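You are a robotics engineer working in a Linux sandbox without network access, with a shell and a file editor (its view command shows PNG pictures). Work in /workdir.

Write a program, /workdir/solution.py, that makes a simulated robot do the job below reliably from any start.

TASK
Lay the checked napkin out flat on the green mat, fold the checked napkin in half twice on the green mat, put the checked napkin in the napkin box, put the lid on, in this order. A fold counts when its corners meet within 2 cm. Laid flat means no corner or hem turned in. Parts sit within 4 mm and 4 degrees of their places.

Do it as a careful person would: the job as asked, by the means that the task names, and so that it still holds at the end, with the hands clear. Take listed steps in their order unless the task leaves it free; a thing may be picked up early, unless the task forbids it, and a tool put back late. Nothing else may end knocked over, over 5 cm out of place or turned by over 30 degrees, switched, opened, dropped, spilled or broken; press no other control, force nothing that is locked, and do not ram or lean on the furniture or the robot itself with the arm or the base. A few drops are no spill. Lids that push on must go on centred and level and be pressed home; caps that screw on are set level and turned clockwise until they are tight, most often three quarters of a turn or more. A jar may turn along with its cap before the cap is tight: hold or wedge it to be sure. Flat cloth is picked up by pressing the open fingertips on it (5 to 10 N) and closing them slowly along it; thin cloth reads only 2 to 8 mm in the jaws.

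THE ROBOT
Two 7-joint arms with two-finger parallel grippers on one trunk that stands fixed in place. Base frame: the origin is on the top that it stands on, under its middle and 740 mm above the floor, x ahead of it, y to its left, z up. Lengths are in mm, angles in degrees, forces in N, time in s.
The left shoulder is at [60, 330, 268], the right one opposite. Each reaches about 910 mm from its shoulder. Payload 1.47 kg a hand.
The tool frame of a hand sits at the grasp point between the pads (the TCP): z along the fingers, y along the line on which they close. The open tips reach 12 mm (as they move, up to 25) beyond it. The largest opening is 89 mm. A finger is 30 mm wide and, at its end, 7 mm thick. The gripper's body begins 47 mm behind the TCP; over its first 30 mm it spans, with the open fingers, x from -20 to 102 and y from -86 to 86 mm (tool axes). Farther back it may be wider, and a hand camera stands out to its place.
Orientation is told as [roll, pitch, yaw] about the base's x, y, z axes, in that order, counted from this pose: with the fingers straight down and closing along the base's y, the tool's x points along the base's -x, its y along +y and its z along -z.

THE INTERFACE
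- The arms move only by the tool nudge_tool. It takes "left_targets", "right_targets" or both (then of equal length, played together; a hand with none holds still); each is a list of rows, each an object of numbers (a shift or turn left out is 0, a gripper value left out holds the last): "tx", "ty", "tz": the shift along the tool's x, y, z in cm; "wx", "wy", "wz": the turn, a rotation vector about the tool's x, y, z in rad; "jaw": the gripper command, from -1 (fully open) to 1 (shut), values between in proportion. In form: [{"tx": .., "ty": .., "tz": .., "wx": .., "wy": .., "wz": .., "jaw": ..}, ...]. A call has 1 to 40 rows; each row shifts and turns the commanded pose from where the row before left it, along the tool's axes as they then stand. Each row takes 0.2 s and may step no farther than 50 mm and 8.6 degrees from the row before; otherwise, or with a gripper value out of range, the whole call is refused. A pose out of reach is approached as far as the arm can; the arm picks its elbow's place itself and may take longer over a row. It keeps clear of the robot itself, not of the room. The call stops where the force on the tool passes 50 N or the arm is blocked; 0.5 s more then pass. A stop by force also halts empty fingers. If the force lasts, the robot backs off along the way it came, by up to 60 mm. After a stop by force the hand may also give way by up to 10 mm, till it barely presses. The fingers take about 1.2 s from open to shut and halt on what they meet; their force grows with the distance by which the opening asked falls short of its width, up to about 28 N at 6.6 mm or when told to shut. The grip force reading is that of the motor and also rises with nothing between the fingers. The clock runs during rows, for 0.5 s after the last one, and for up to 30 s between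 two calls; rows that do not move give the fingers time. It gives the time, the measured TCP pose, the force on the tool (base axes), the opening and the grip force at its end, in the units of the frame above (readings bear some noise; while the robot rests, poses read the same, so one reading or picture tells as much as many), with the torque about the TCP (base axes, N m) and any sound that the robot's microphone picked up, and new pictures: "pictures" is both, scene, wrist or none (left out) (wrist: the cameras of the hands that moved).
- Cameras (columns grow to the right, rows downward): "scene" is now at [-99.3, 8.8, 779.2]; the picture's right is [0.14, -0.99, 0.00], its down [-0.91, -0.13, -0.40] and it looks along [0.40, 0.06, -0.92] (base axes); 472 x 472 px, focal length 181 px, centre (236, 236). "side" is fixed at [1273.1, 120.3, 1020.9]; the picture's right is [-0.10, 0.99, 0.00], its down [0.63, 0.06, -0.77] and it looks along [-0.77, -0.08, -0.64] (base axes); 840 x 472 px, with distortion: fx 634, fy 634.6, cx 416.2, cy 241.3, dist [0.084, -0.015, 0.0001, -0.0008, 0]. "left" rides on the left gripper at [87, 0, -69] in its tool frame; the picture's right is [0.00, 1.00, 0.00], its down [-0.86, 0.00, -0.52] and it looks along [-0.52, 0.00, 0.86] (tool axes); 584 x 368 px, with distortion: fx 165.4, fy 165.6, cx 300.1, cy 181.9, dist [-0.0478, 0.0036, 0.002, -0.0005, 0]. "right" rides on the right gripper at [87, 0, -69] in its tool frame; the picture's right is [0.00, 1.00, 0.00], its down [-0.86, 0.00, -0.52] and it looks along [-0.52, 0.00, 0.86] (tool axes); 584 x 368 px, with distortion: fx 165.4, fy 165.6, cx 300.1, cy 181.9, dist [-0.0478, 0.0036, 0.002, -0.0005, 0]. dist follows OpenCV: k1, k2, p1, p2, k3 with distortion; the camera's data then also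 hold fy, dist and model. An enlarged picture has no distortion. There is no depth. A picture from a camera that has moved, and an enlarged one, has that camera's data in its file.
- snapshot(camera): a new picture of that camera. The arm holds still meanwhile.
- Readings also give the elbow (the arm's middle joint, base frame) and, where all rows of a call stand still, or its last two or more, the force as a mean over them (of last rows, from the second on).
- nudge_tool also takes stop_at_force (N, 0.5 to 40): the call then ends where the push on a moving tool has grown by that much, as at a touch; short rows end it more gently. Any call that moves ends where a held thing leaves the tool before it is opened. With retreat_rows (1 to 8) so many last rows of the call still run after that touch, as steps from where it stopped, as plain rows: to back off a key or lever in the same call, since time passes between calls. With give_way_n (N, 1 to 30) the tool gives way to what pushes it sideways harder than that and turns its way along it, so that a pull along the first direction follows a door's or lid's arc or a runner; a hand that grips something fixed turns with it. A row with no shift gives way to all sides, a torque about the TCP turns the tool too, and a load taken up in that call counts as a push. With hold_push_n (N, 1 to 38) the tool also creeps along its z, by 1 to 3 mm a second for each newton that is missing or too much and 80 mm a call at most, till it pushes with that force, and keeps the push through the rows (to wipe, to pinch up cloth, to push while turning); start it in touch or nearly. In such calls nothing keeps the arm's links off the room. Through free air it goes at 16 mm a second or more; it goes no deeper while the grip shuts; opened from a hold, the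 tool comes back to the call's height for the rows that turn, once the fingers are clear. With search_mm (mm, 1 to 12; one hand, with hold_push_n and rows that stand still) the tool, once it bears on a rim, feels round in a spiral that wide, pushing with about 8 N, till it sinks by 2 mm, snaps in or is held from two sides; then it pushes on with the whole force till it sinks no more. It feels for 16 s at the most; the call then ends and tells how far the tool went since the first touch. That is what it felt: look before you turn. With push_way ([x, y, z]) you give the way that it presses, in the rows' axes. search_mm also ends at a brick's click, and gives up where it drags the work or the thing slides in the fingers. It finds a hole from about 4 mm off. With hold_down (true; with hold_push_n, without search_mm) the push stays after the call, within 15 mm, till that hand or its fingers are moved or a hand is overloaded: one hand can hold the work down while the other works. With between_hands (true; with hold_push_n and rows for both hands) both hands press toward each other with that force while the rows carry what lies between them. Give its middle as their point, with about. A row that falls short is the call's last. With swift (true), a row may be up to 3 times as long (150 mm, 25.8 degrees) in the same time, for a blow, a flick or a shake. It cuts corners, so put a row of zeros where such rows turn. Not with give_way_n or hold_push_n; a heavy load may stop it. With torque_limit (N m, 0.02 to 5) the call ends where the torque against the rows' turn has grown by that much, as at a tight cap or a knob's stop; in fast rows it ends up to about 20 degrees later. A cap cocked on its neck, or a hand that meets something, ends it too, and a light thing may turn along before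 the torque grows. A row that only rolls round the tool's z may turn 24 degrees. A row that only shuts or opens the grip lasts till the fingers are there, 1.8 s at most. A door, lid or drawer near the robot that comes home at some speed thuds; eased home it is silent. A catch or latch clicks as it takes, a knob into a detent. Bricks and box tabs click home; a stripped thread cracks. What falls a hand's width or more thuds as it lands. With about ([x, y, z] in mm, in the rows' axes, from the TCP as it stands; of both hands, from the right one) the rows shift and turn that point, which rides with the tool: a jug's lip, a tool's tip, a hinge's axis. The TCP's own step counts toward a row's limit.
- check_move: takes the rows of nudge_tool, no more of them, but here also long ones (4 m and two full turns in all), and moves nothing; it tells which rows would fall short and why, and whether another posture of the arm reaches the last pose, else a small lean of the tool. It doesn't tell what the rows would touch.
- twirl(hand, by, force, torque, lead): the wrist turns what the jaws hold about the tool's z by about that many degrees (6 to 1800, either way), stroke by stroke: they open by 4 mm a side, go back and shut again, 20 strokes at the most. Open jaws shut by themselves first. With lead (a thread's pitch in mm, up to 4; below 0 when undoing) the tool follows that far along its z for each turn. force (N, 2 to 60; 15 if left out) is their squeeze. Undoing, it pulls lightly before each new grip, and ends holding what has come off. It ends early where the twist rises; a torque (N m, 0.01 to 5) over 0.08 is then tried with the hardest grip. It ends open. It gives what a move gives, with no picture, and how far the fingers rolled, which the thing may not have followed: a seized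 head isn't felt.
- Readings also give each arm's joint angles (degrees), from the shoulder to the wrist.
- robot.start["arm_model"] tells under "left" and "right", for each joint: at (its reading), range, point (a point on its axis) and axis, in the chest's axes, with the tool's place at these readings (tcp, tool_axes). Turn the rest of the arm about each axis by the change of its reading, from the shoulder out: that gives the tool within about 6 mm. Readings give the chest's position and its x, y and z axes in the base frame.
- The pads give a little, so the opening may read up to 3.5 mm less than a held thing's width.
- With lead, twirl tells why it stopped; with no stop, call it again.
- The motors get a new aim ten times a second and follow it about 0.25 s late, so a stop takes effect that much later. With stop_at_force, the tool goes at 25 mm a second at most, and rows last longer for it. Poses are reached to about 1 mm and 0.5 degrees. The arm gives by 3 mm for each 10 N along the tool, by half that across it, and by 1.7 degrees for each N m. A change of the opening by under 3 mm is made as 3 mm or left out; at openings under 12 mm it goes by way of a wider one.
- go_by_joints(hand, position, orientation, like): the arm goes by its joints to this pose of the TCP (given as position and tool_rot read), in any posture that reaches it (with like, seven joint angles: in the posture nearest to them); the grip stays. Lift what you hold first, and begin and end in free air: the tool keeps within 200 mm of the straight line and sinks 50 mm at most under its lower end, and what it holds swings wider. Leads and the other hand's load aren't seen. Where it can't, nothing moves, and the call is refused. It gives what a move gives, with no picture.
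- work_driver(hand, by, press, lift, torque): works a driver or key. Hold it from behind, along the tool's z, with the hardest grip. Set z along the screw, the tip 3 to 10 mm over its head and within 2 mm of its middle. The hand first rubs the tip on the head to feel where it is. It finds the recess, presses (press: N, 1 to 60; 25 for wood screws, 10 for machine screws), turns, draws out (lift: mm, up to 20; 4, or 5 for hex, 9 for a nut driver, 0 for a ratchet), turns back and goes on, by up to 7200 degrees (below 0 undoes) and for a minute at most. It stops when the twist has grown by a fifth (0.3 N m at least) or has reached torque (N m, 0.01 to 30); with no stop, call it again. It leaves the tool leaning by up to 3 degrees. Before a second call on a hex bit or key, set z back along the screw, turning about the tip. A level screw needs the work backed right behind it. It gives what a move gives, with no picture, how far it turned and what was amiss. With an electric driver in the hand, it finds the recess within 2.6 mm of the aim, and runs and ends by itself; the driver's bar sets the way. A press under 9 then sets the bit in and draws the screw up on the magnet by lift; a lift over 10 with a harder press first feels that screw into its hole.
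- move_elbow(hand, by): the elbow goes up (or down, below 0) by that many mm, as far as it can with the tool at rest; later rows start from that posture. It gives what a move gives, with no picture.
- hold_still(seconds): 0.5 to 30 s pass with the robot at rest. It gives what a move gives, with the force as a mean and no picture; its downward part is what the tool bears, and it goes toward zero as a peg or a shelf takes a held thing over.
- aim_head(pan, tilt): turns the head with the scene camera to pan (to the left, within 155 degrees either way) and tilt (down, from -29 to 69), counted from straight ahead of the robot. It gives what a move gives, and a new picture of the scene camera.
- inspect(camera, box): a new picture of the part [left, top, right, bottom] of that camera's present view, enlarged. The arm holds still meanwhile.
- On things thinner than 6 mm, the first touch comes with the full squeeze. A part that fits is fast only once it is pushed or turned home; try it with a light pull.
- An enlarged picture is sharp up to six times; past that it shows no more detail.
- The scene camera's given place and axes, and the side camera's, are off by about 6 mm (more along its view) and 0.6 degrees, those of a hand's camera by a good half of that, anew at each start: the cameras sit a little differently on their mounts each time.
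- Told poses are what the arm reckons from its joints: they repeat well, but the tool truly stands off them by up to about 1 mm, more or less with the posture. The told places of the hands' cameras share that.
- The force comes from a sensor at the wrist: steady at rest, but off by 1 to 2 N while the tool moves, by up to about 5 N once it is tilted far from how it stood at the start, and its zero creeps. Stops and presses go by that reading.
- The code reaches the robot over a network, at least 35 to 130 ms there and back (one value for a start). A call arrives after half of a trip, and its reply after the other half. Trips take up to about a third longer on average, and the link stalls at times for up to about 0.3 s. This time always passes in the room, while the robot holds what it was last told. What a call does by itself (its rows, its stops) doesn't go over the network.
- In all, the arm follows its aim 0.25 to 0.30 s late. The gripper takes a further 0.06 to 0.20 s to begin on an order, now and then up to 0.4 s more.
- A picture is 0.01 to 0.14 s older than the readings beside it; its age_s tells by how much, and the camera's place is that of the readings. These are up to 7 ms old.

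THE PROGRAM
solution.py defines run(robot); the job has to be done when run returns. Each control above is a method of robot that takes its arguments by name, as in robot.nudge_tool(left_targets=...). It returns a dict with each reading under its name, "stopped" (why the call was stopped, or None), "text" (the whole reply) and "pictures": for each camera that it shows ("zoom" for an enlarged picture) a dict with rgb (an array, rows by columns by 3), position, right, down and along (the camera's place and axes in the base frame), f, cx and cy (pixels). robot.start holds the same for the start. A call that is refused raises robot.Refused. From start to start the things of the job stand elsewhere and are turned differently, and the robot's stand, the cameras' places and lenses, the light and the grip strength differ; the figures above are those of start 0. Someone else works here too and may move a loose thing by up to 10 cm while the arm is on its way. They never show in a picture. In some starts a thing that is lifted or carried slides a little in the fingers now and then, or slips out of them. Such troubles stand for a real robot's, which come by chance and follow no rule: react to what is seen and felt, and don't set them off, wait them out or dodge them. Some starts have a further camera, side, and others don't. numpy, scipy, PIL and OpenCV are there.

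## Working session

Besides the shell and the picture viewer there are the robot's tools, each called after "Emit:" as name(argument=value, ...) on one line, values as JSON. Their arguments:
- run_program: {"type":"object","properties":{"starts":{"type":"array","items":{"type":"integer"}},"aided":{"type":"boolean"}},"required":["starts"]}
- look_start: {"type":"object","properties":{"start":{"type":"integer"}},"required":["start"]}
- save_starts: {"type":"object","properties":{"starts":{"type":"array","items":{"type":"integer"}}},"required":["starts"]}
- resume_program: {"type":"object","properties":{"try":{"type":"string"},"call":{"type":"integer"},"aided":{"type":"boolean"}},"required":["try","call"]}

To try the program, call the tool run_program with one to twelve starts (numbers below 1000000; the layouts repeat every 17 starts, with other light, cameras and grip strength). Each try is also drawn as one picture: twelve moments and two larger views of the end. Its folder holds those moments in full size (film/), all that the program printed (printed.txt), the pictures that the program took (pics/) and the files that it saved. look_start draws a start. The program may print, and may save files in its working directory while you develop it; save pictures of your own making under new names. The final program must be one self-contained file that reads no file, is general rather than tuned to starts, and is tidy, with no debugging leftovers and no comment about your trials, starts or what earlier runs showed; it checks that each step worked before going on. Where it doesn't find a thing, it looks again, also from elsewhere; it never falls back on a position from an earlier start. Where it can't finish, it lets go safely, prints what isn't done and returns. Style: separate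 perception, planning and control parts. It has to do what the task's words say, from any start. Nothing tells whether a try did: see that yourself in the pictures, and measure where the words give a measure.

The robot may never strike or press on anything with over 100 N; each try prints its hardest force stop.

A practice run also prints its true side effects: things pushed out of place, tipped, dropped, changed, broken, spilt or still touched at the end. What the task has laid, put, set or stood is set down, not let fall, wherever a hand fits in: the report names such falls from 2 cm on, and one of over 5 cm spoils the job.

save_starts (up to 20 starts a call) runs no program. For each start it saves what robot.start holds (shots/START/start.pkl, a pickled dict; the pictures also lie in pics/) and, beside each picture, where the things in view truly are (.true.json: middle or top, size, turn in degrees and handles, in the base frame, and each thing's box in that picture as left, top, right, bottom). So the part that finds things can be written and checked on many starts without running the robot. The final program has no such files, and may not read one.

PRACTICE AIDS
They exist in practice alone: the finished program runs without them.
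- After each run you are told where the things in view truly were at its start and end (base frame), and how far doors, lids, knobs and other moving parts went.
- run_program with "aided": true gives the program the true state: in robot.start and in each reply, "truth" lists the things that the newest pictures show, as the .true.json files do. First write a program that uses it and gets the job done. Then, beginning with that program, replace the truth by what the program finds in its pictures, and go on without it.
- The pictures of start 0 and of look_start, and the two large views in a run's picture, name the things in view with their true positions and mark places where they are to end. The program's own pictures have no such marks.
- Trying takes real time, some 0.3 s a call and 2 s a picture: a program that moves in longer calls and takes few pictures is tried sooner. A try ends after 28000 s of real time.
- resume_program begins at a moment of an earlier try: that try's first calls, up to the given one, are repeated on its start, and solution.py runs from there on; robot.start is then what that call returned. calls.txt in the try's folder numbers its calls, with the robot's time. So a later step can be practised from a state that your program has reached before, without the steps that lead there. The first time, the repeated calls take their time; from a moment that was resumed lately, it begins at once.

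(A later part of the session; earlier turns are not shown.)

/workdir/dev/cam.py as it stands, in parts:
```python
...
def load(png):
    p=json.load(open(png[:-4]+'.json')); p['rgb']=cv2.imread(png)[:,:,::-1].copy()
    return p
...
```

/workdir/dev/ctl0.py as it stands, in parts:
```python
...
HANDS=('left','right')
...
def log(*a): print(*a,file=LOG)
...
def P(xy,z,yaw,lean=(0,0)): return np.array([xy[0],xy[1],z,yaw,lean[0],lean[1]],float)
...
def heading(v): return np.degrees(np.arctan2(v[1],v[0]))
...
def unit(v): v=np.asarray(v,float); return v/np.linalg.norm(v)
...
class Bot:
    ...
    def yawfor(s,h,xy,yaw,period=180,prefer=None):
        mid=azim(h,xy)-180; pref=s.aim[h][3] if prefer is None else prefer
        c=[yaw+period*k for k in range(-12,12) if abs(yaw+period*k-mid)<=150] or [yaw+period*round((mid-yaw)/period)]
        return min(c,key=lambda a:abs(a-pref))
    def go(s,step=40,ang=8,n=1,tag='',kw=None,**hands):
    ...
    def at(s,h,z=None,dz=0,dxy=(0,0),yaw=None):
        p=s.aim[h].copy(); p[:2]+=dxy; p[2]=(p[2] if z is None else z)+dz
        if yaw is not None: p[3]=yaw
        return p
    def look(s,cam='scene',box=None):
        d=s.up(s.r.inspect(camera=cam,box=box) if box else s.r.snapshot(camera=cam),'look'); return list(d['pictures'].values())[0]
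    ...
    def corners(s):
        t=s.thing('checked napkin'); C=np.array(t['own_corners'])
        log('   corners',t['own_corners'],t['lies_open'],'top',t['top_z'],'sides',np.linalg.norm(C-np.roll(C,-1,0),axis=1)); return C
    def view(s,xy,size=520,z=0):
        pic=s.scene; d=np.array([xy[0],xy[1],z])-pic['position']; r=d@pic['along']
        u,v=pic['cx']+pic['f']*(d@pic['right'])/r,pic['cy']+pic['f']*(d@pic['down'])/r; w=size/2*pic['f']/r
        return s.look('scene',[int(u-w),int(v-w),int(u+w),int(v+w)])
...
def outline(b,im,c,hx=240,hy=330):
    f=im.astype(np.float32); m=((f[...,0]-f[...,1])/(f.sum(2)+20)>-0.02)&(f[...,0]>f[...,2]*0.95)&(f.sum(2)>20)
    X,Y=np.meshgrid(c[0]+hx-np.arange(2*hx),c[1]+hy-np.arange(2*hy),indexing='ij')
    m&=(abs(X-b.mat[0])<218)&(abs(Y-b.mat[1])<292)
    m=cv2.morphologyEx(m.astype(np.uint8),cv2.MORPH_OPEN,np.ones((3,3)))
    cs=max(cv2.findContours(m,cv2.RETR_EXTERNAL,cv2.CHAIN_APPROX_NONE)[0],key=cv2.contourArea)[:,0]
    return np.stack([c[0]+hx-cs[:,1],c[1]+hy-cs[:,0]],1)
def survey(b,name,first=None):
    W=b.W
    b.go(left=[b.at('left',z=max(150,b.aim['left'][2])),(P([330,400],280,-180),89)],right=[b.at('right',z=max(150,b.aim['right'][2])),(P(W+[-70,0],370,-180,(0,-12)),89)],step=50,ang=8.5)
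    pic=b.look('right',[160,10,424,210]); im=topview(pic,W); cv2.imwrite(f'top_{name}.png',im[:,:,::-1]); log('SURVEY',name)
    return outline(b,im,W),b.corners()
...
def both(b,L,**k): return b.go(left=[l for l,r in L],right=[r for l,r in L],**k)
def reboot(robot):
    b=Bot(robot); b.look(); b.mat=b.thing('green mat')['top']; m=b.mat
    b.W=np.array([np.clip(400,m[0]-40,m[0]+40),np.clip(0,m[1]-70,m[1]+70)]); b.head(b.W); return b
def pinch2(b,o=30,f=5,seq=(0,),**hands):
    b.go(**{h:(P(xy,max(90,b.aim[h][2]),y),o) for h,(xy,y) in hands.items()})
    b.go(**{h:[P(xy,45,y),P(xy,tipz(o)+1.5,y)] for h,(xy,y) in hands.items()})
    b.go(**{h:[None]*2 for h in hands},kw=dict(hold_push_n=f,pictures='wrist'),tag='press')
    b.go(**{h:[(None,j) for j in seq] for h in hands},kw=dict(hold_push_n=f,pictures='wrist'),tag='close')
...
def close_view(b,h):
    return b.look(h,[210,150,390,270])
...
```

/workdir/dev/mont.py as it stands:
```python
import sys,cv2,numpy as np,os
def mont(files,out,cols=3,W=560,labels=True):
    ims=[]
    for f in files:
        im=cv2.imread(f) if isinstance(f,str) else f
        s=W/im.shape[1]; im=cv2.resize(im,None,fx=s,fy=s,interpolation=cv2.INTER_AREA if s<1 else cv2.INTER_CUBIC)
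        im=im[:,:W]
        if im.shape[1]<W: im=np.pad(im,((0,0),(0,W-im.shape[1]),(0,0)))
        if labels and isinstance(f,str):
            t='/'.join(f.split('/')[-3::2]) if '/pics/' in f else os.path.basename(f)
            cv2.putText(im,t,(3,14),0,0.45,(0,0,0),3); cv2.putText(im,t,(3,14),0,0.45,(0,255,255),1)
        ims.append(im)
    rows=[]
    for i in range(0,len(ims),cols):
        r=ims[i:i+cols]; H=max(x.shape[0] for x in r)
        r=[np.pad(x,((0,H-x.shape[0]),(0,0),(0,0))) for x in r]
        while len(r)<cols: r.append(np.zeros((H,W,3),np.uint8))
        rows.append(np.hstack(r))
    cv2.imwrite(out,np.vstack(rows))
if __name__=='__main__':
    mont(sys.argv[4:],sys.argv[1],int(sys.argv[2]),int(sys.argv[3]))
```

View /workdir/v/m.png

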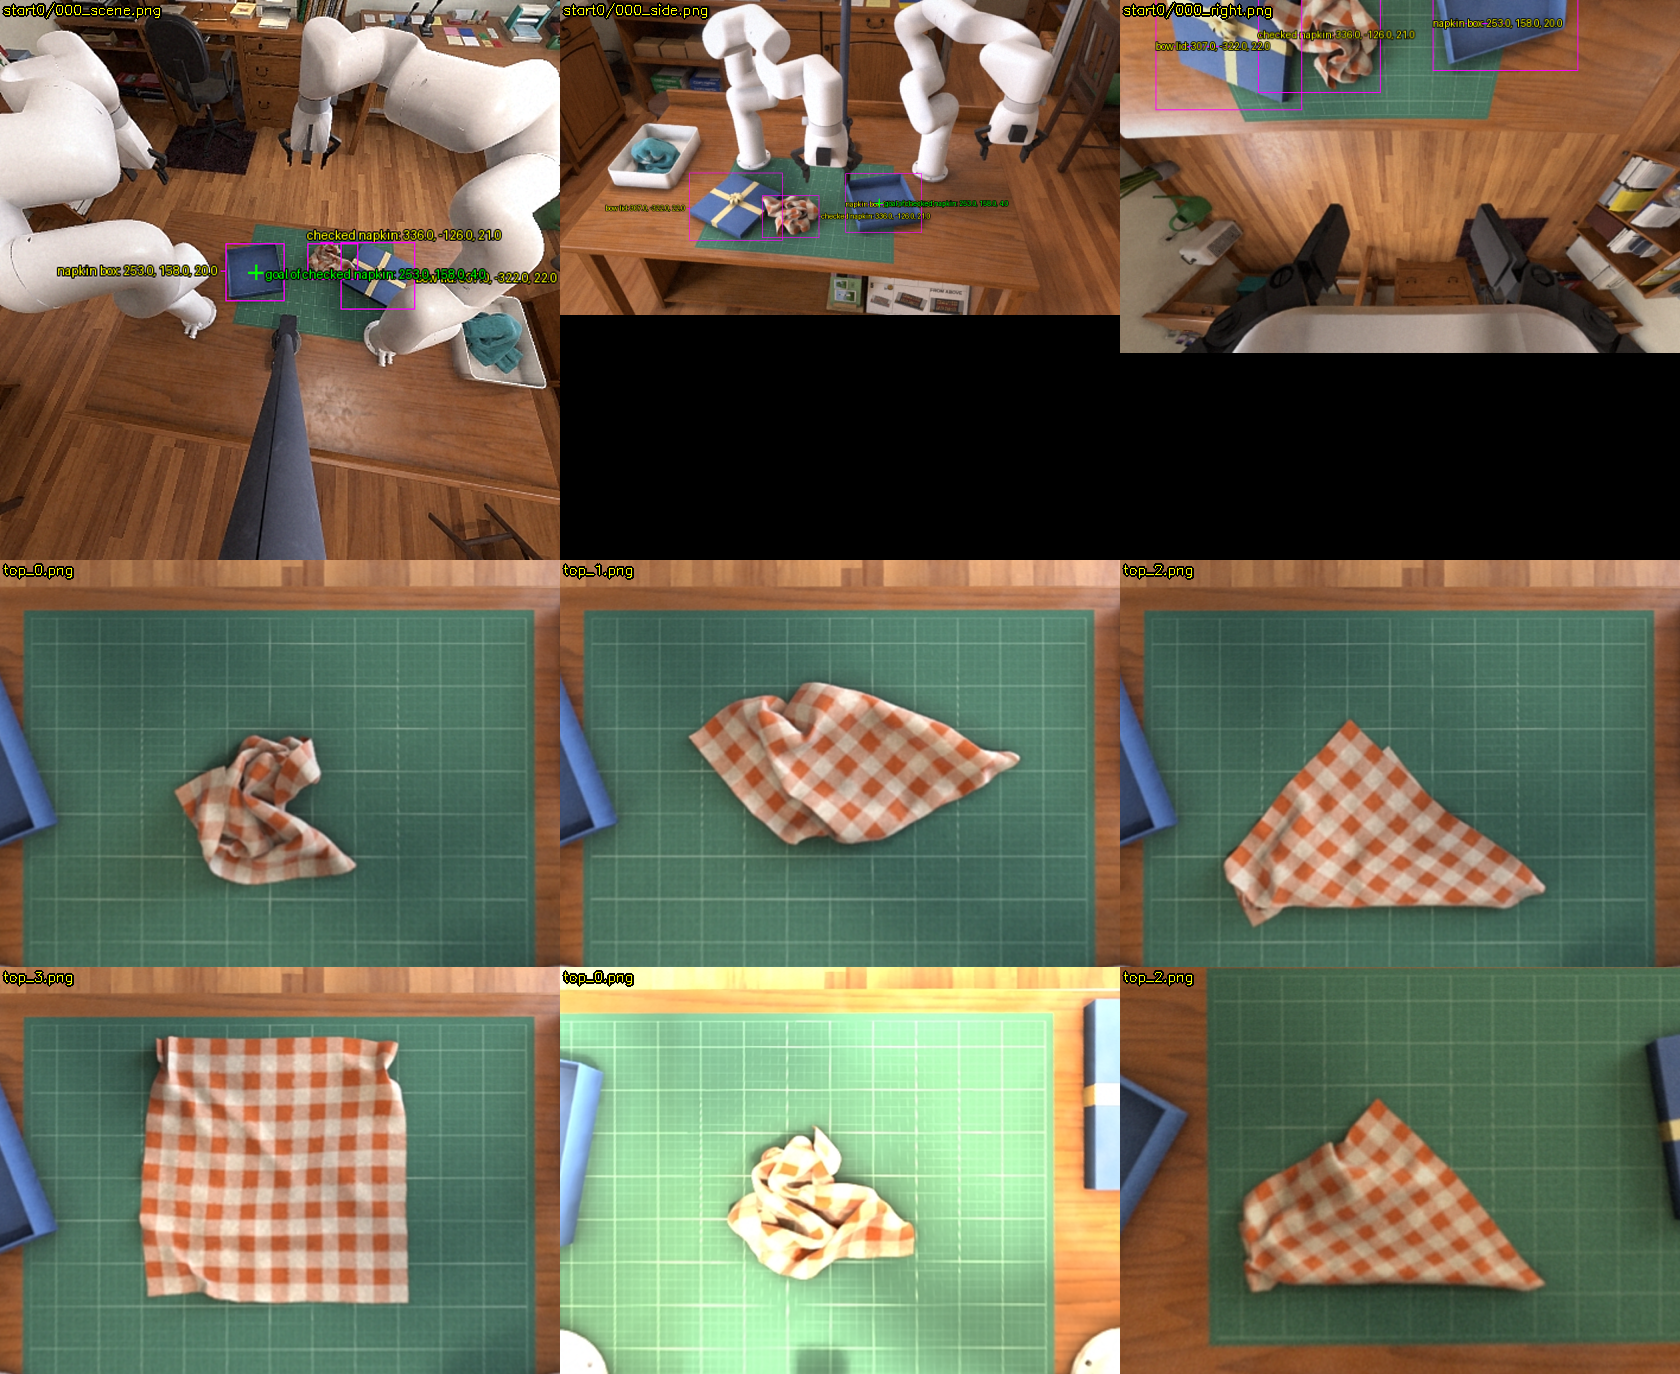

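```bash
cd /workdir && for r in 005_start3 007_start3 008_start3; do echo "=== $r"; sed -n '/^def run/,$p' runs/$r/solution.py; done; cat runs/005_start3/calls.txt | head -70
```

```text
=== 005_start3
def run(robot):
    b=boot(robot); b.parklid(); m=np.array(b.mat[:2]); W=b.W=np.array([np.clip(400,m[0]-40,m[0]+40),np.clip(0,m[1]-70,m[1]+70)])
    parkbox(b); b.head(W)
    O,C=survey(b,'0'); c=O.mean(0)
    d=unit(c[:2]-C[3][:2]); g=C[3][:2]+d*20
    y=b.yawfor('right',g,heading(d),prefer=-200)
    b.pinch(right=(g,y))
    b.go(right=[P(g,200,y),P(W+[0,100],470,y),P(W+[0,100],400,y),P(W+[0,-70],170,y),P(W+[0,-190],32,y)],step=35)
    b.go(right=(None,40))
    O,C=survey(b,'1')
    i=np.argmin(np.linalg.norm(O-C[1][:2],axis=1)); cand=[]
    for sg in (1,-1):
        j=i
        while np.linalg.norm(O[j%len(O)]-O[i])<70: j+=sg
        q=O[j%len(O)]; e=unit(q-O[i]); n=np.array([-e[1],e[0]]); n*=np.sign(n@(O.mean(0)-q))
        k=np.arange(i,j,sg)%len(O); cand.append((np.abs((O[k]-O[i])@n).max(),q,n))
    _,q,n=min(cand,key=lambda t:t[0]); gl=q+n*15
    d=unit(O.mean(0)-C[3][:2]); gr=C[3][:2]+d*22
    yl=b.yawfor('left',gl,heading(gl-gr)+90,prefer=-180); yr=b.yawfor('right',gr,heading(d)+0,prefer=-270)
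    b.pinch(left=(gl,yl),right=(gr,yr))
    rot=90-heading(gl-gr); yl+=rot; yr+=rot
    both(b,[(b.at('left',z=120),b.at('right',z=120)),pair(b,W+[70,0],310,315,yl,yr)])
    gap=stretch(b,70)-6; log('GAP',gap); b.view(W,500,200); b.corners()
    both(b,[pair(b,W+[70,0],260,gap,yl,yr),pair(b,W+[-20,0],130,gap,yl,yr),pair(b,W+[-120,0],32,gap,yl,yr)],step=25)
    b.go(left=(None,40),right=(None,40))
    O,C=survey(b,'2')
    k=0 if C[0][0]>C[2][0] else 2
    e=unit(C[k][:2]-C[3][:2]); n=np.array([-e[1],e[0]]); n*=np.sign(n@(O.mean(0)-C[3][:2]))
    gl=C[k][:2]-e*18+n*20; gr=C[3][:2]+e*22+n*12
    yl=b.yawfor('left',gl,heading(e)+90,prefer=-220); yr=b.yawfor('right',gr,heading(e)+90,prefer=-220)
    b.pinch(left=(gl,yl),right=(gr,yr))
    rot=90-heading(gl-gr); yl+=rot; yr+=rot
    both(b,[(b.at('left',z=150),b.at('right',z=150)),pair(b,W+[-90,0],380,240,yl,yr)])
    gap=stretch(b,70)-4; log('GAP',gap); b.view(W,500,200); b.corners()
    both(b,[pair(b,W+[-130,0],310,gap,yl,yr),pair(b,W+[-10,0],180,gap,yl,yr),pair(b,W+[140,0],30,gap,yl,yr)],step=25)
    b.view(W); b.corners()
    b.go(left=(None,40),right=(None,40))
    O,C=survey(b,'3')
=== 007_start3
def run(robot):
    b=reboot(robot); W=b.W; C=b.corners(); m=np.array(b.mat[:2]); M=np.array([m[0],W[1]])
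    def grab(near,o,inn):
        (L,R),T=ends(C,near); sg=1 if near else -1
        e=unit(L-R); n=np.array([e[1],-e[0]])*sg
        gl=L-e*17+n*inn; gr=R+e*17+n*inn
        yl=b.yawfor('left',gl,heading(e),prefer=-130); yr=b.yawfor('right',gr,heading(e),prefer=-230)
        pinch2(b,o,5,(0,),left=(gl,yl),right=(gr,yr)); b.corners(); close_view(b,'right')
        return gl,gr,yl,yr,sg,T,n
    gl,gr,yl,yr,sg,T,n=grab(True,30,11)
    rot=90-heading(gl-gr); yl+=rot; yr+=rot; gap=np.linalg.norm(gl-gr)+2
    both(b,[pair(b,M+[0,0],160,gap,yl,yr),pair(b,M+[215,0],350,gap,yl,yr)])
    both(b,[pair(b,M+[190,0],320,gap,yl,yr),pair(b,M+[40,0],175,gap,yl,yr),pair(b,M+[-95,0],45,gap,yl,yr),pair(b,M+[-135,0],28,gap,yl,yr),pair(b,M+[-145,0],27,gap,yl,yr)],step=25)
    b.corners(); close_view(b,'right')
    b.go(left=[(b.at('left',dxy=[-3*k,0]),6*k) for k in (2,3,4,5)],right=[(b.at('right',dxy=[-3*k,0]),6*k) for k in (2,3,4,5)])
    close_view(b,'right')
    O,C=survey(b,'flat')
    gl,gr,yl,yr,sg,T,n=grab(False,30,11)
    L=[]; e=unit(T[0]-T[1]); tl=T[0]-e*17-n*5; tr=T[1]+e*17-n*5
    for s,z in [(0.05,50),(0.2,110),(0.5,165),(0.8,110),(0.95,50),(1,29)]:
        L.append((P(gl+(tl-gl)*s,z,yl),P(gr+(tr-gr)*s,z,yr)))
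    both(b,L,step=25); b.corners(); close_view(b,'right'); b.view(W)
    b.go(left=[(b.at('left',dxy=n*3*k),6*k) for k in (2,3,4,5)],right=[(b.at('right',dxy=n*3*k),6*k) for k in (2,3,4,5)])
    close_view(b,'right'); b.corners()
    O,C=survey(b,'fold'); b.view(W,400)
=== 008_start3
def run(robot):
    b=reboot(robot); W=b.W; C=b.corners(); m=np.array(b.mat[:2]); M=np.array([m[0],W[1]])
    def shots():
        b.go(left=b.at('left',z=90),right=b.at('right',z=90)); b.look('left',[240,90,360,200]); b.look('right',[240,90,360,200]); return b.corners()
    # sideways sweep with both hands pulling apart along the far hem
    (L,R),_=ends(C,False)
    gl=L+[-15,-65]; gr=R+[-15,65]
    b.go(left=(P(gl,90,-180),0),right=(P(gr,90,-180),0)); shots()
    b.go(left=P(gl,26.5,-180),right=P(gr,26.5,-180))
    b.go(left=[None]*2,right=[None]*2,kw=dict(hold_push_n=2),tag='press')
    b.go(left=b.at('left',dxy=[0,75]),right=b.at('right',dxy=[0,-75]),step=8,kw=dict(hold_push_n=2),tag='wipe')
    C=shots()
    O,C=survey(b,'iron')
    def grab(near,o,inn):
        (L,R),T=ends(C,near); sg=1 if near else -1
        e=unit(L-R); n=np.array([e[1],-e[0]])*sg
        gl=L-e*15+n*inn; gr=R+e*15+n*inn
        yl=b.yawfor('left',gl,heading(e),prefer=-130); yr=b.yawfor('right',gr,heading(e),prefer=-230)
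        pinch2(b,o,5,(0,),left=(gl,yl),right=(gr,yr)); b.corners(); close_view(b,'left'); close_view(b,'right')
        return gl,gr,yl,yr,sg,T,n
    gl,gr,yl,yr,sg,T,n=grab(True,30,6)
    L=[]; e=unit(T[0]-T[1]); tl=T[0]-e*15-n*10; tr=T[1]+e*15-n*10
    for s,z in [(0.05,50),(0.2,110),(0.5,165),(0.8,110),(0.95,50),(1,29)]:
        L.append((P(gl+(tl-gl)*s,z,yl),P(gr+(tr-gr)*s,z,yr)))
    both(b,L,step=25); b.corners()
    b.go(left=[(b.at('left',dxy=n*3*k),6*k) for k in (2,3,4,5)],right=[(b.at('right',dxy=n*3*k),6*k) for k in (2,3,4,5)])
    close_view(b,'left'); close_view(b,'right'); b.corners()
    b.go(left=b.at('left',dxy=n*12,z=28),right=b.at('right',dxy=n*12,z=28),step=4); b.corners()
    b.go(left=[None]*4,right=[None]*4,kw=dict(hold_push_n=5),tag='press')
    close_view(b,'left'); close_view(b,'right'); b.corners(); shots()
    O,C=survey(b,'fold')
1 0.1 s snapshot
2 6.3 s nudge_tool
3 8.1 s nudge_tool
4 10.0 s nudge_tool
5 13.0 s nudge_tool
6 14.2 s nudge_tool
7 16.0 s nudge_tool
8 20.2 s nudge_tool
9 21.6 s nudge_tool
10 23.8 s nudge_tool
11 25.0 s nudge_tool
12 26.6 s nudge_tool
13 27.9 s aim_head
14 30.8 s nudge_tool
15 30.9 s inspect
16 33.3 s nudge_tool
17 35.9 s nudge_tool
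18 36.9 s nudge_tool
19 44.1 s nudge_tool
20 44.9 s nudge_tool
21 52.0 s nudge_tool
22 53.3 s nudge_tool
23 56.2 s nudge_tool
24 56.3 s inspect
25 59.3 s nudge_tool
26 62.7 s nudge_tool
27 63.7 s nudge_tool
28 75.5 s nudge_tool
29 76.3 s nudge_tool
30 79.5 s nudge_tool
31 81.9 s nudge_tool
32 82.0 s inspect
33 86.2 s nudge_tool
34 87.8 s nudge_tool
35 91.0 s nudge_tool
36 91.1 s inspect
37 94.3 s nudge_tool
38 96.9 s nudge_tool
39 97.9 s nudge_tool
40 105.3 s nudge_tool
41 106.1 s nudge_tool
42 109.7 s nudge_tool
43 110.8 s nudge_tool
44 110.9 s inspect
45 115.7 s nudge_tool
46 115.7 s inspect
47 117.3 s nudge_tool
48 120.9 s nudge_tool
49 121.0 s inspect
```

```bash
cd /workdir && python3 - <<'E'
import json
for s in range(17):
    t=json.load(open(f'shots/{s}/pics/000_scene.true.json'))['things']
    d={}
    for x in t:
        if x['name']=='green mat': d['mat']=x['top'][:2]
        elif 'centre' in x: d[x['name'].split()[-1]]=(x['centre'][:2],x.get('yaw'))
    import os
    print(s,d,os.path.exists(f'shots/{s}/pics/000_side.png'))
E
python3 dev/mont.py v/m.png 3 560 runs/005_start{7,0,4,14,15}/top_{1,2,3}.png
```

```text
0 {'napkin': ([336.0, -126.0], None), 'mat': [265.0, -100.0], 'box': ([253.0, 158.0], -163.0), 'lid': ([307.0, -322.0], -24.0)} True
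1 {'napkin': ([405.0, -17.0], None), 'mat': [365.0, 0.0], 'box': ([404.0, 256.0], -71.0), 'lid': ([346.0, -241.0], 1.0)} True
2 {'napkin': ([410.0, 13.0], None), 'mat': [365.0, 50.0], 'box': ([456.0, 231.0], 88.0), 'lid': ([358.0, -209.0], 138.0)} True
3 {'napkin': ([316.0, 19.0], None), 'mat': [315.0, 0.0], 'box': ([345.0, 248.0], -158.0), 'lid': ([368.0, -260.0], -38.0)} True
4 {'napkin': ([270.0, 39.0], None), 'mat': [265.0, 50.0], 'box': ([288.0, 306.0], -10.0), 'lid': ([280.0, -213.0], -101.0)} True
5 {'napkin': ([448.0, -49.0], None), 'mat': [365.0, -50.0], 'box': ([398.0, 225.0], 141.0), 'lid': ([436.0, -314.0], -29.0)} True
6 {'napkin': ([474.0, -90.0], None), 'mat': [415.0, -150.0], 'box': ([416.0, 122.0], -102.0), 'lid': ([394.0, -446.0], 91.0)} True
7 {'napkin': ([375.0, -5.0], None), 'mat': [415.0, 0.0], 'box': ([516.0, 263.0], -10.0), 'lid': ([467.0, -303.0], 89.0)} True
8 {'napkin': ([383.0, -50.0], None), 'mat': [315.0, -50.0], 'box': ([309.0, 169.0], -151.0), 'lid': ([294.0, -331.0], 148.0)} True
9 {'napkin': ([324.0, -57.0], None), 'mat': [315.0, -50.0], 'box': ([337.0, 121.0], 168.0), 'lid': ([318.0, -288.0], 57.0)} True
10 {'napkin': ([415.0, -133.0], None), 'mat': [415.0, -100.0], 'box': ([378.0, 108.0], 133.0), 'lid': ([363.0, -360.0], 57.0)} True
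11 {'napkin': ([395.0, 33.0], None), 'mat': [365.0, 0.0], 'box': ([398.0, 247.0], 42.0), 'lid': ([342.0, -184.0], -69.0)} True
12 {'napkin': ([239.0, -25.0], None), 'mat': [265.0, -50.0], 'box': ([312.0, 223.0], 57.0), 'lid': ([390.0, -433.0], -173.0)} True
13 {'napkin': ([353.0, -42.0], None), 'mat': [365.0, -50.0], 'box': ([341.0, 155.0], -114.0), 'lid': ([458.0, -328.0], -79.0)} True
14 {'napkin': ([410.0, -187.0], None), 'mat': [415.0, -150.0], 'box': ([431.0, 63.0], -30.0), 'lid': ([411.0, -434.0], 27.0)} True
15 {'napkin': ([538.0, -164.0], None), 'mat': [465.0, -200.0], 'box': ([453.0, 89.0], 167.0), 'lid': ([510.0, -434.0], 98.0)} True
16 {'napkin': ([456.0, -157.0], None), 'mat': [465.0, -200.0], 'box': ([518.0, 37.0], -107.0), 'lid': ([442.0, -468.0], -145.0)} True
```

View /workdir/v/m.png

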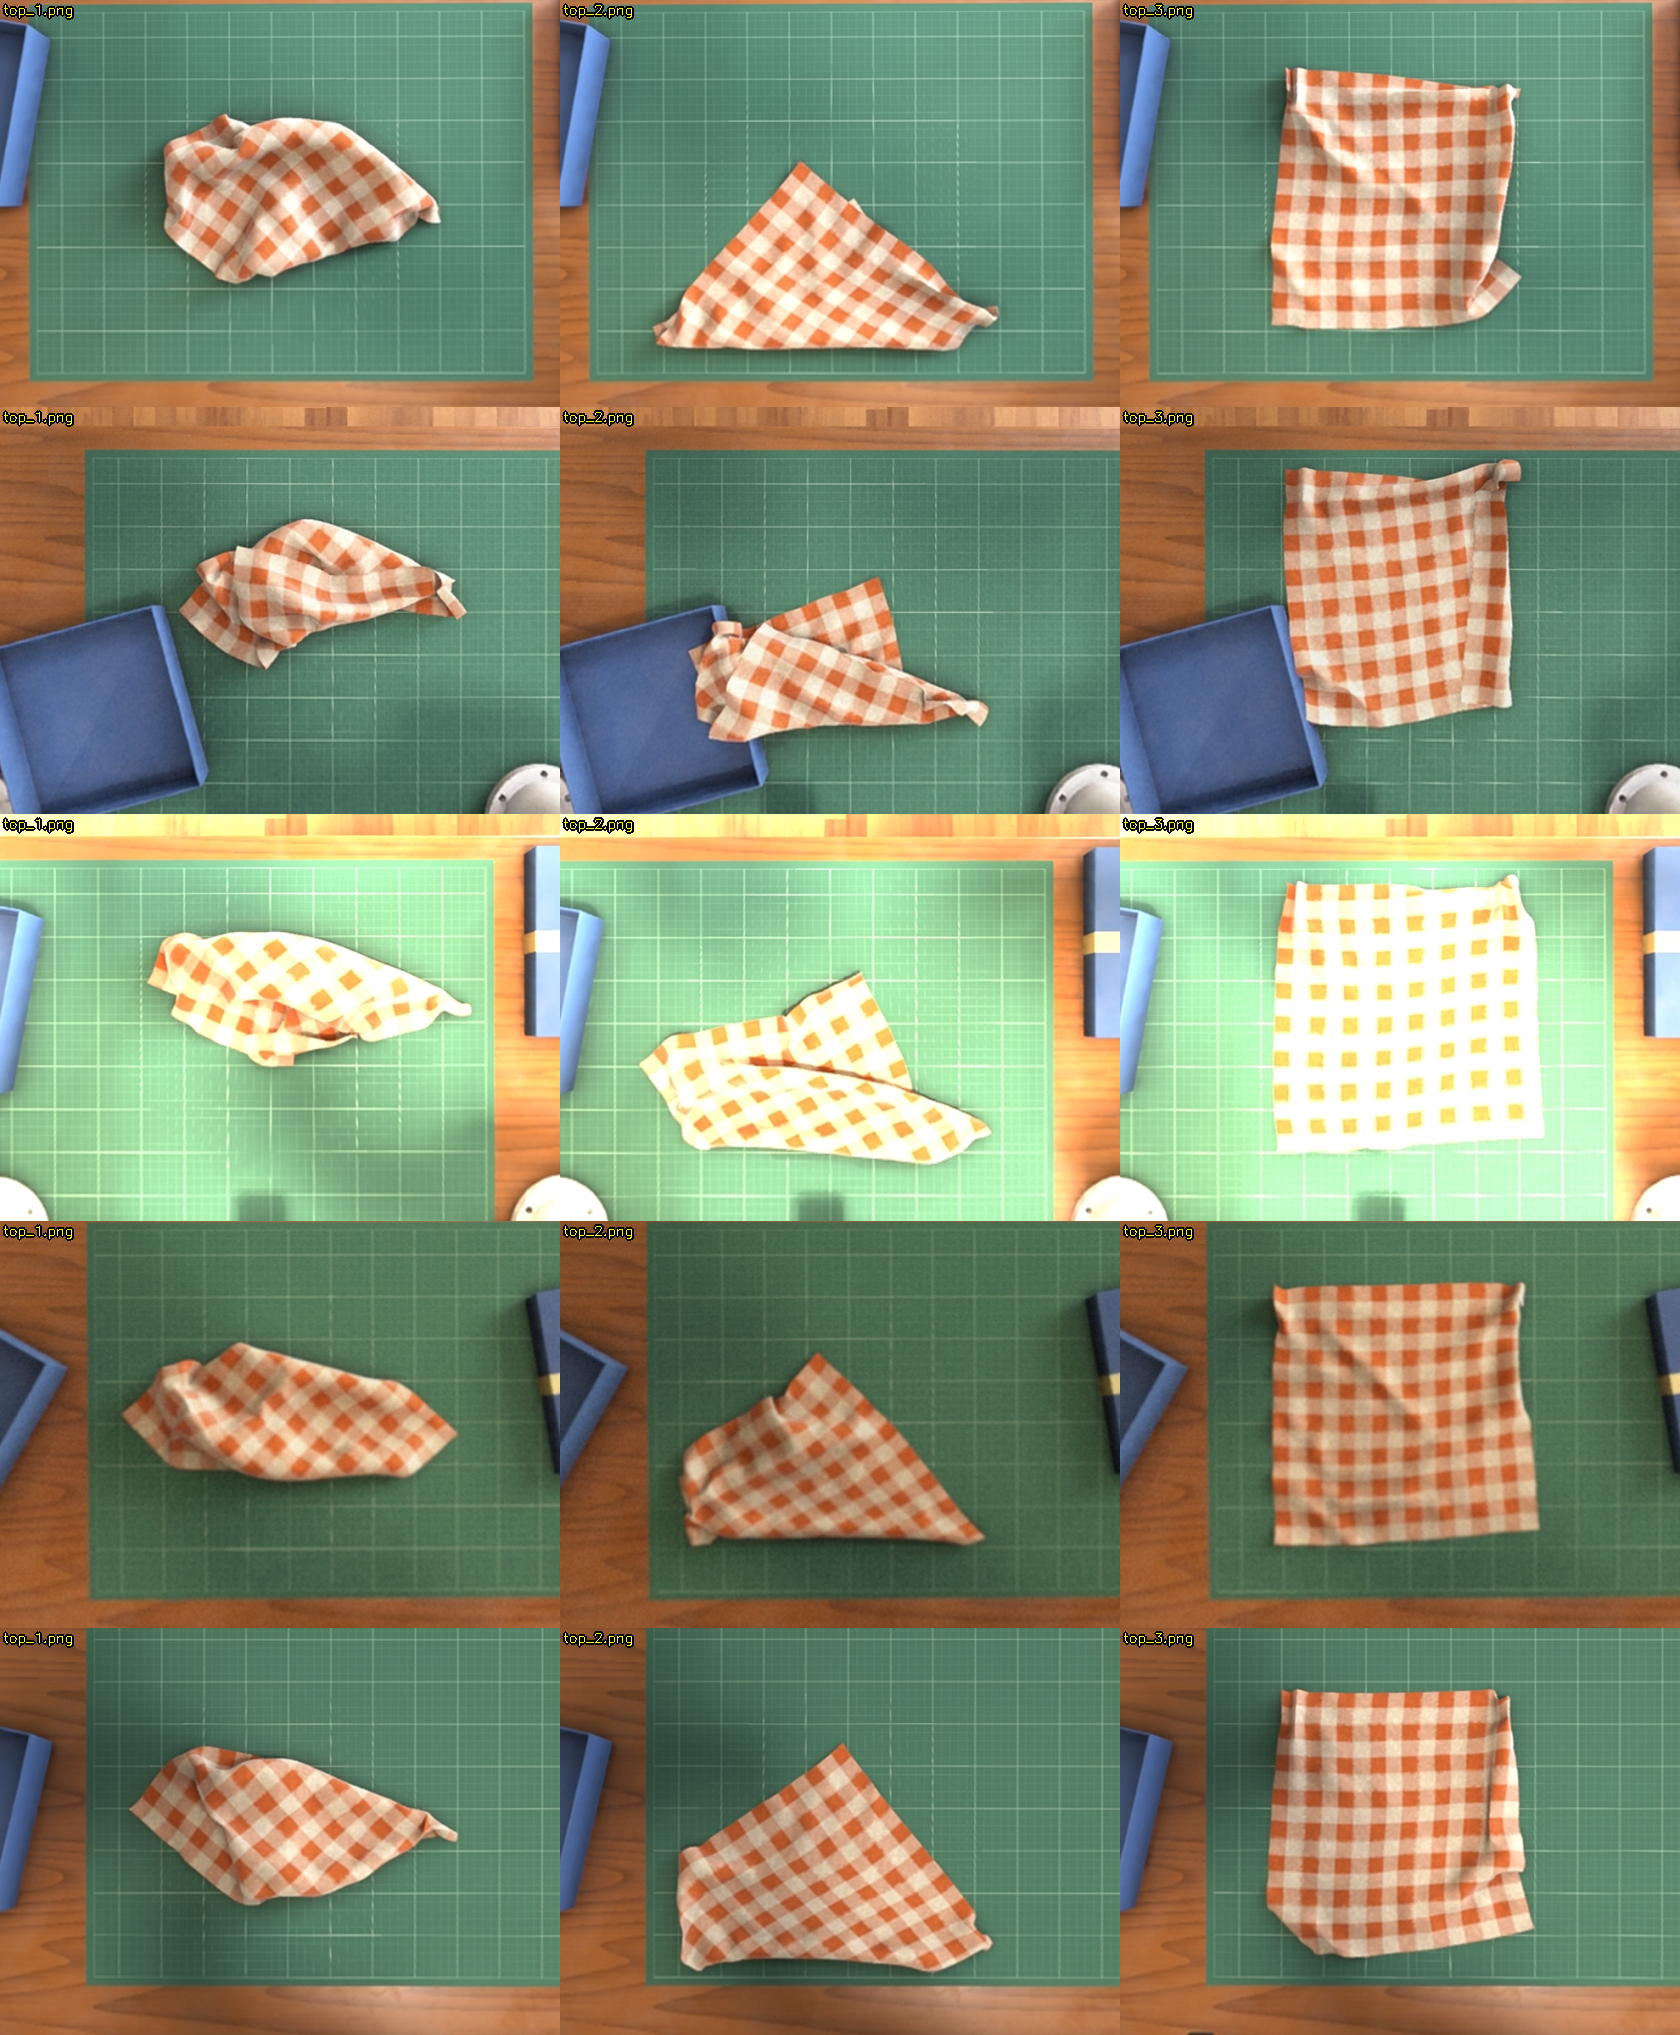

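```bash
cd /workdir && tail -32 runs/007_start3/calls.txt | tr '\n' ';'; grep -n -A1 SURVEY runs/007_start3/log.txt; grep -B1 SURVEY runs/007_start3/log.txt; cat runs/007_start3/printed.txt | tail -20
```

```text
45 115.7 s nudge_tool;46 115.7 s inspect;47 117.3 s nudge_tool;48 120.9 s nudge_tool;49 121.0 s inspect;50 121.0 s snapshot;51 122.1 s aim_head;52 125.9 s nudge_tool;53 129.4 s nudge_tool;54 130.4 s nudge_tool;55 131.8 s nudge_tool;56 131.9 s inspect;57 135.9 s nudge_tool;58 141.8 s nudge_tool;59 141.9 s inspect;60 143.4 s nudge_tool;61 143.5 s inspect;62 147.1 s nudge_tool;63 147.2 s inspect;64 151.0 s nudge_tool;65 154.4 s nudge_tool;66 155.4 s nudge_tool;67 161.0 s nudge_tool;68 161.1 s inspect;69 165.8 s nudge_tool;70 165.8 s inspect;71 165.9 s inspect;72 168.1 s nudge_tool;73 168.1 s inspect;74 171.5 s nudge_tool;75 171.6 s inspect;76 171.7 s inspect;22:SURVEY flat
23-   corners [[456.0, 146.0, 13.0], [153.0, 150.0, 15.0], [154.0, -152.0, 1.0], [451.0, -144.0, 1.0]] 0.95 top 15.0 sides [303.  302.3 297.1 290.3]
--
43:SURVEY fold
44-   corners [[146.0, 153.0, 12.0], [156.0, 160.0, 1.0], [146.0, -147.0, 1.0], [150.0, -161.0, 14.0]] 0.49 top 14.0 sides [ 16.4 307.2  19.5 314. ]
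[14 93s c147.1] look l:[ 329.4  400.3  280.6 -180.2   -0.2    0.2] F[0.8, -0.1, -0.3] o88.7 g0.1 j-40,22 r:[ 283.8   -1.1  369.9 -180.    -0.1  -11.9] F[0.4, -0.1, -0.4] o88.7 g0.1 j8,61
SURVEY flat
--
[26 202s c171.5] look l:[ 329.4  400.8  278.6 -180.    -0.1   -0.1] F[0.6, 0.1, -0.1] o88.7 g0.1 j-44,40 r:[ 283.2   -2.3  368.7 -179.7    0.2  -12. ] F[-0.5, 0.7, -0.6] o88.7 g0.1 j-4,64
SURVEY fold
```

```bash
cd /workdir && cat >> dev/ctl0.py <<'E'
def leanto(n,a):
    # gripper body leans toward n by a degrees (fingers point toward -n)
    return np.array([-n[1],n[0]])*a
def tipP(xy,h,yaw,n,a):
    L=24.3; r=np.radians(a)
    return P(np.asarray(xy)+n*L*np.sin(r),h+L*np.cos(r),yaw,leanto(n,a))
def fold(b,A,B,A2,B2,pl,pr,inn=9,o=30,side=17,short=10,apex=0.85,lean=0,press=True,hz=4,tag=''):
    e=unit(A-B); n=np.array([e[1],-e[0]]); n*=np.sign(n@(A2-A))
    gl=A-e*side+n*inn; gr=B+e*side+n*inn
    yl=b.yawfor('left',gl,heading(e),prefer=pl); yr=b.yawfor('right',gr,heading(e),prefer=pr)
    pinch2(b,o,5,(0,),left=(gl,yl),right=(gr,yr)); b.corners(); close_view(b,'left'); close_view(b,'right')
    e2=unit(A2-B2); n2=np.array([e2[1],-e2[0]]); n2*=np.sign(n2@n); mid=(A2+B2)/2-n2*short; half=np.linalg.norm(gl-gr)/2
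    tl,tr=mid+e2*half,mid-e2*half; rot=(heading(e2)-heading(e)+180)%360-180
    D=np.linalg.norm(tl-gl)/2; L=[]
    for s,h in [(0.03,0.15),(0.22,0.58),(0.5,1),(0.78,0.58),(0.97,0.15),(1,0)]:
        a=lean*np.clip((s-0.3)/0.6,0,1)
        L.append((tipP(gl+(tl-gl)*s,hz+h*D*apex,yl+rot*s,n2,a),tipP(gr+(tr-gr)*s,hz+h*D*apex,yr+rot*s,n2,a)))
    both(b,L,step=18); b.corners(); close_view(b,'right'); b.view(b.W); b.look('side')
    u=np.array([*(n2*np.cos(np.radians(lean))),-np.sin(np.radians(lean)),0,0,0])
    if lean==0:
        b.go(**{h:[(b.aim[h]+u*3*k,6*k) for k in (2,3,4,5)] for h in HANDS}); b.corners()
        if press:
            b.go(**{h:b.at(h,dxy=n2*12,z=28+hz-4) for h in HANDS},step=4); b.corners()
            b.go(left=[None]*4,right=[None]*4,kw=dict(hold_push_n=5),tag='press')
    else:
        b.go(**{h:[(b.aim[h]-u*k*3,6*k) for k in (2,)] for h in HANDS}); b.corners(); close_view(b,'right')
        b.go(**{h:b.at(h,dxy=n2*25,dz=3) for h in HANDS},step=6)
    close_view(b,'left'); close_view(b,'right'); b.corners()
    b.go(**{h:b.at(h,z=100) for h in HANDS})
    b.go(**{h:P(b.aim[h][:2]+e2*(40 if h=='left' else -40),150,b.aim[h][3]) for h in HANDS})
    O,C=survey(b,'fold'+tag); return C
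E
cp dev/ctl0.py solution.py && cat >> solution.py <<'E'
def run(robot):
    b=reboot(robot); C=b.corners()[:,:2]
    # 0 far left, 1 near left, 2 near right, 3 far right
    b.go(left=P([170,150],200,-180),right=P([450,100],200,-180))
    C=fold(b,C[1],C[0],C[2],C[3],-180,-180,tag='1')[:,:2]
    O=outline(b,cv2.imread('top_fold1.png')[:,:,::-1],b.W); yl=np.percentile(O[:,1],85)
    A=np.array([C[2][0],yl]); B=np.array([C[2][0],min(C[1][1],C[2][1])]); A2=np.array([C[3][0],yl]); B2=np.array([C[3][0],min(C[0][1],C[3][1])])
    log(A,B,A2,B2)
    b.go(left=P(A+[0,60],200,-90),right=P(B-[0,60],200,-270))
    C=fold(b,A,B,A2,B2,-90,-270,tag='2',hz=8)
E
```

```text
(no output)
```

Emit:
resume_program(try="007_start3", call=63, aided=true)

```text
start 3: the program ran to its end; ended at 205 s after 42 calls; force stops 2, the hardest at 74 N; side effects: none; picture: runs/010_start3/film.png
truly, at the start (base frame, mm): checked napkin middle [316.0, 19.0, 19.0], its own corners [[391.0, -25.0, 1.0], [338.0, 65.0, 1.0], [356.0, 58.0, 36.0], [243.0, -88.0, 6.0]], 22% lying open; green mat top [315.0, 0.0, 0.0], turned 90.0 degrees; napkin box top [345.0, 248.0, 4.0], turned -158.0 degrees; napkin box middle [345.0, 248.0, 20.0], turned -158.0 degrees; bow lid middle [368.0, -260.0, 22.0], turned -38.0 degrees
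truly, at the end (base frame, mm): checked napkin middle [330.0, -80.0, 3.0], its own corners [[475.0, -151.0, 23.0], [176.0, -125.0, 21.0], [167.0, -121.0, 1.0], [474.0, -164.0, 1.0]], 46% lying open; green mat top [315.0, 0.0, 0.0], turned 90.0 degrees; napkin box top [345.0, 389.0, 4.0], turned -158.0 degrees; napkin box middle [345.0, 389.0, 20.0], turned -158.0 degrees; bow lid middle [439.0, -440.0, 22.0], turned 0.0 degrees
```

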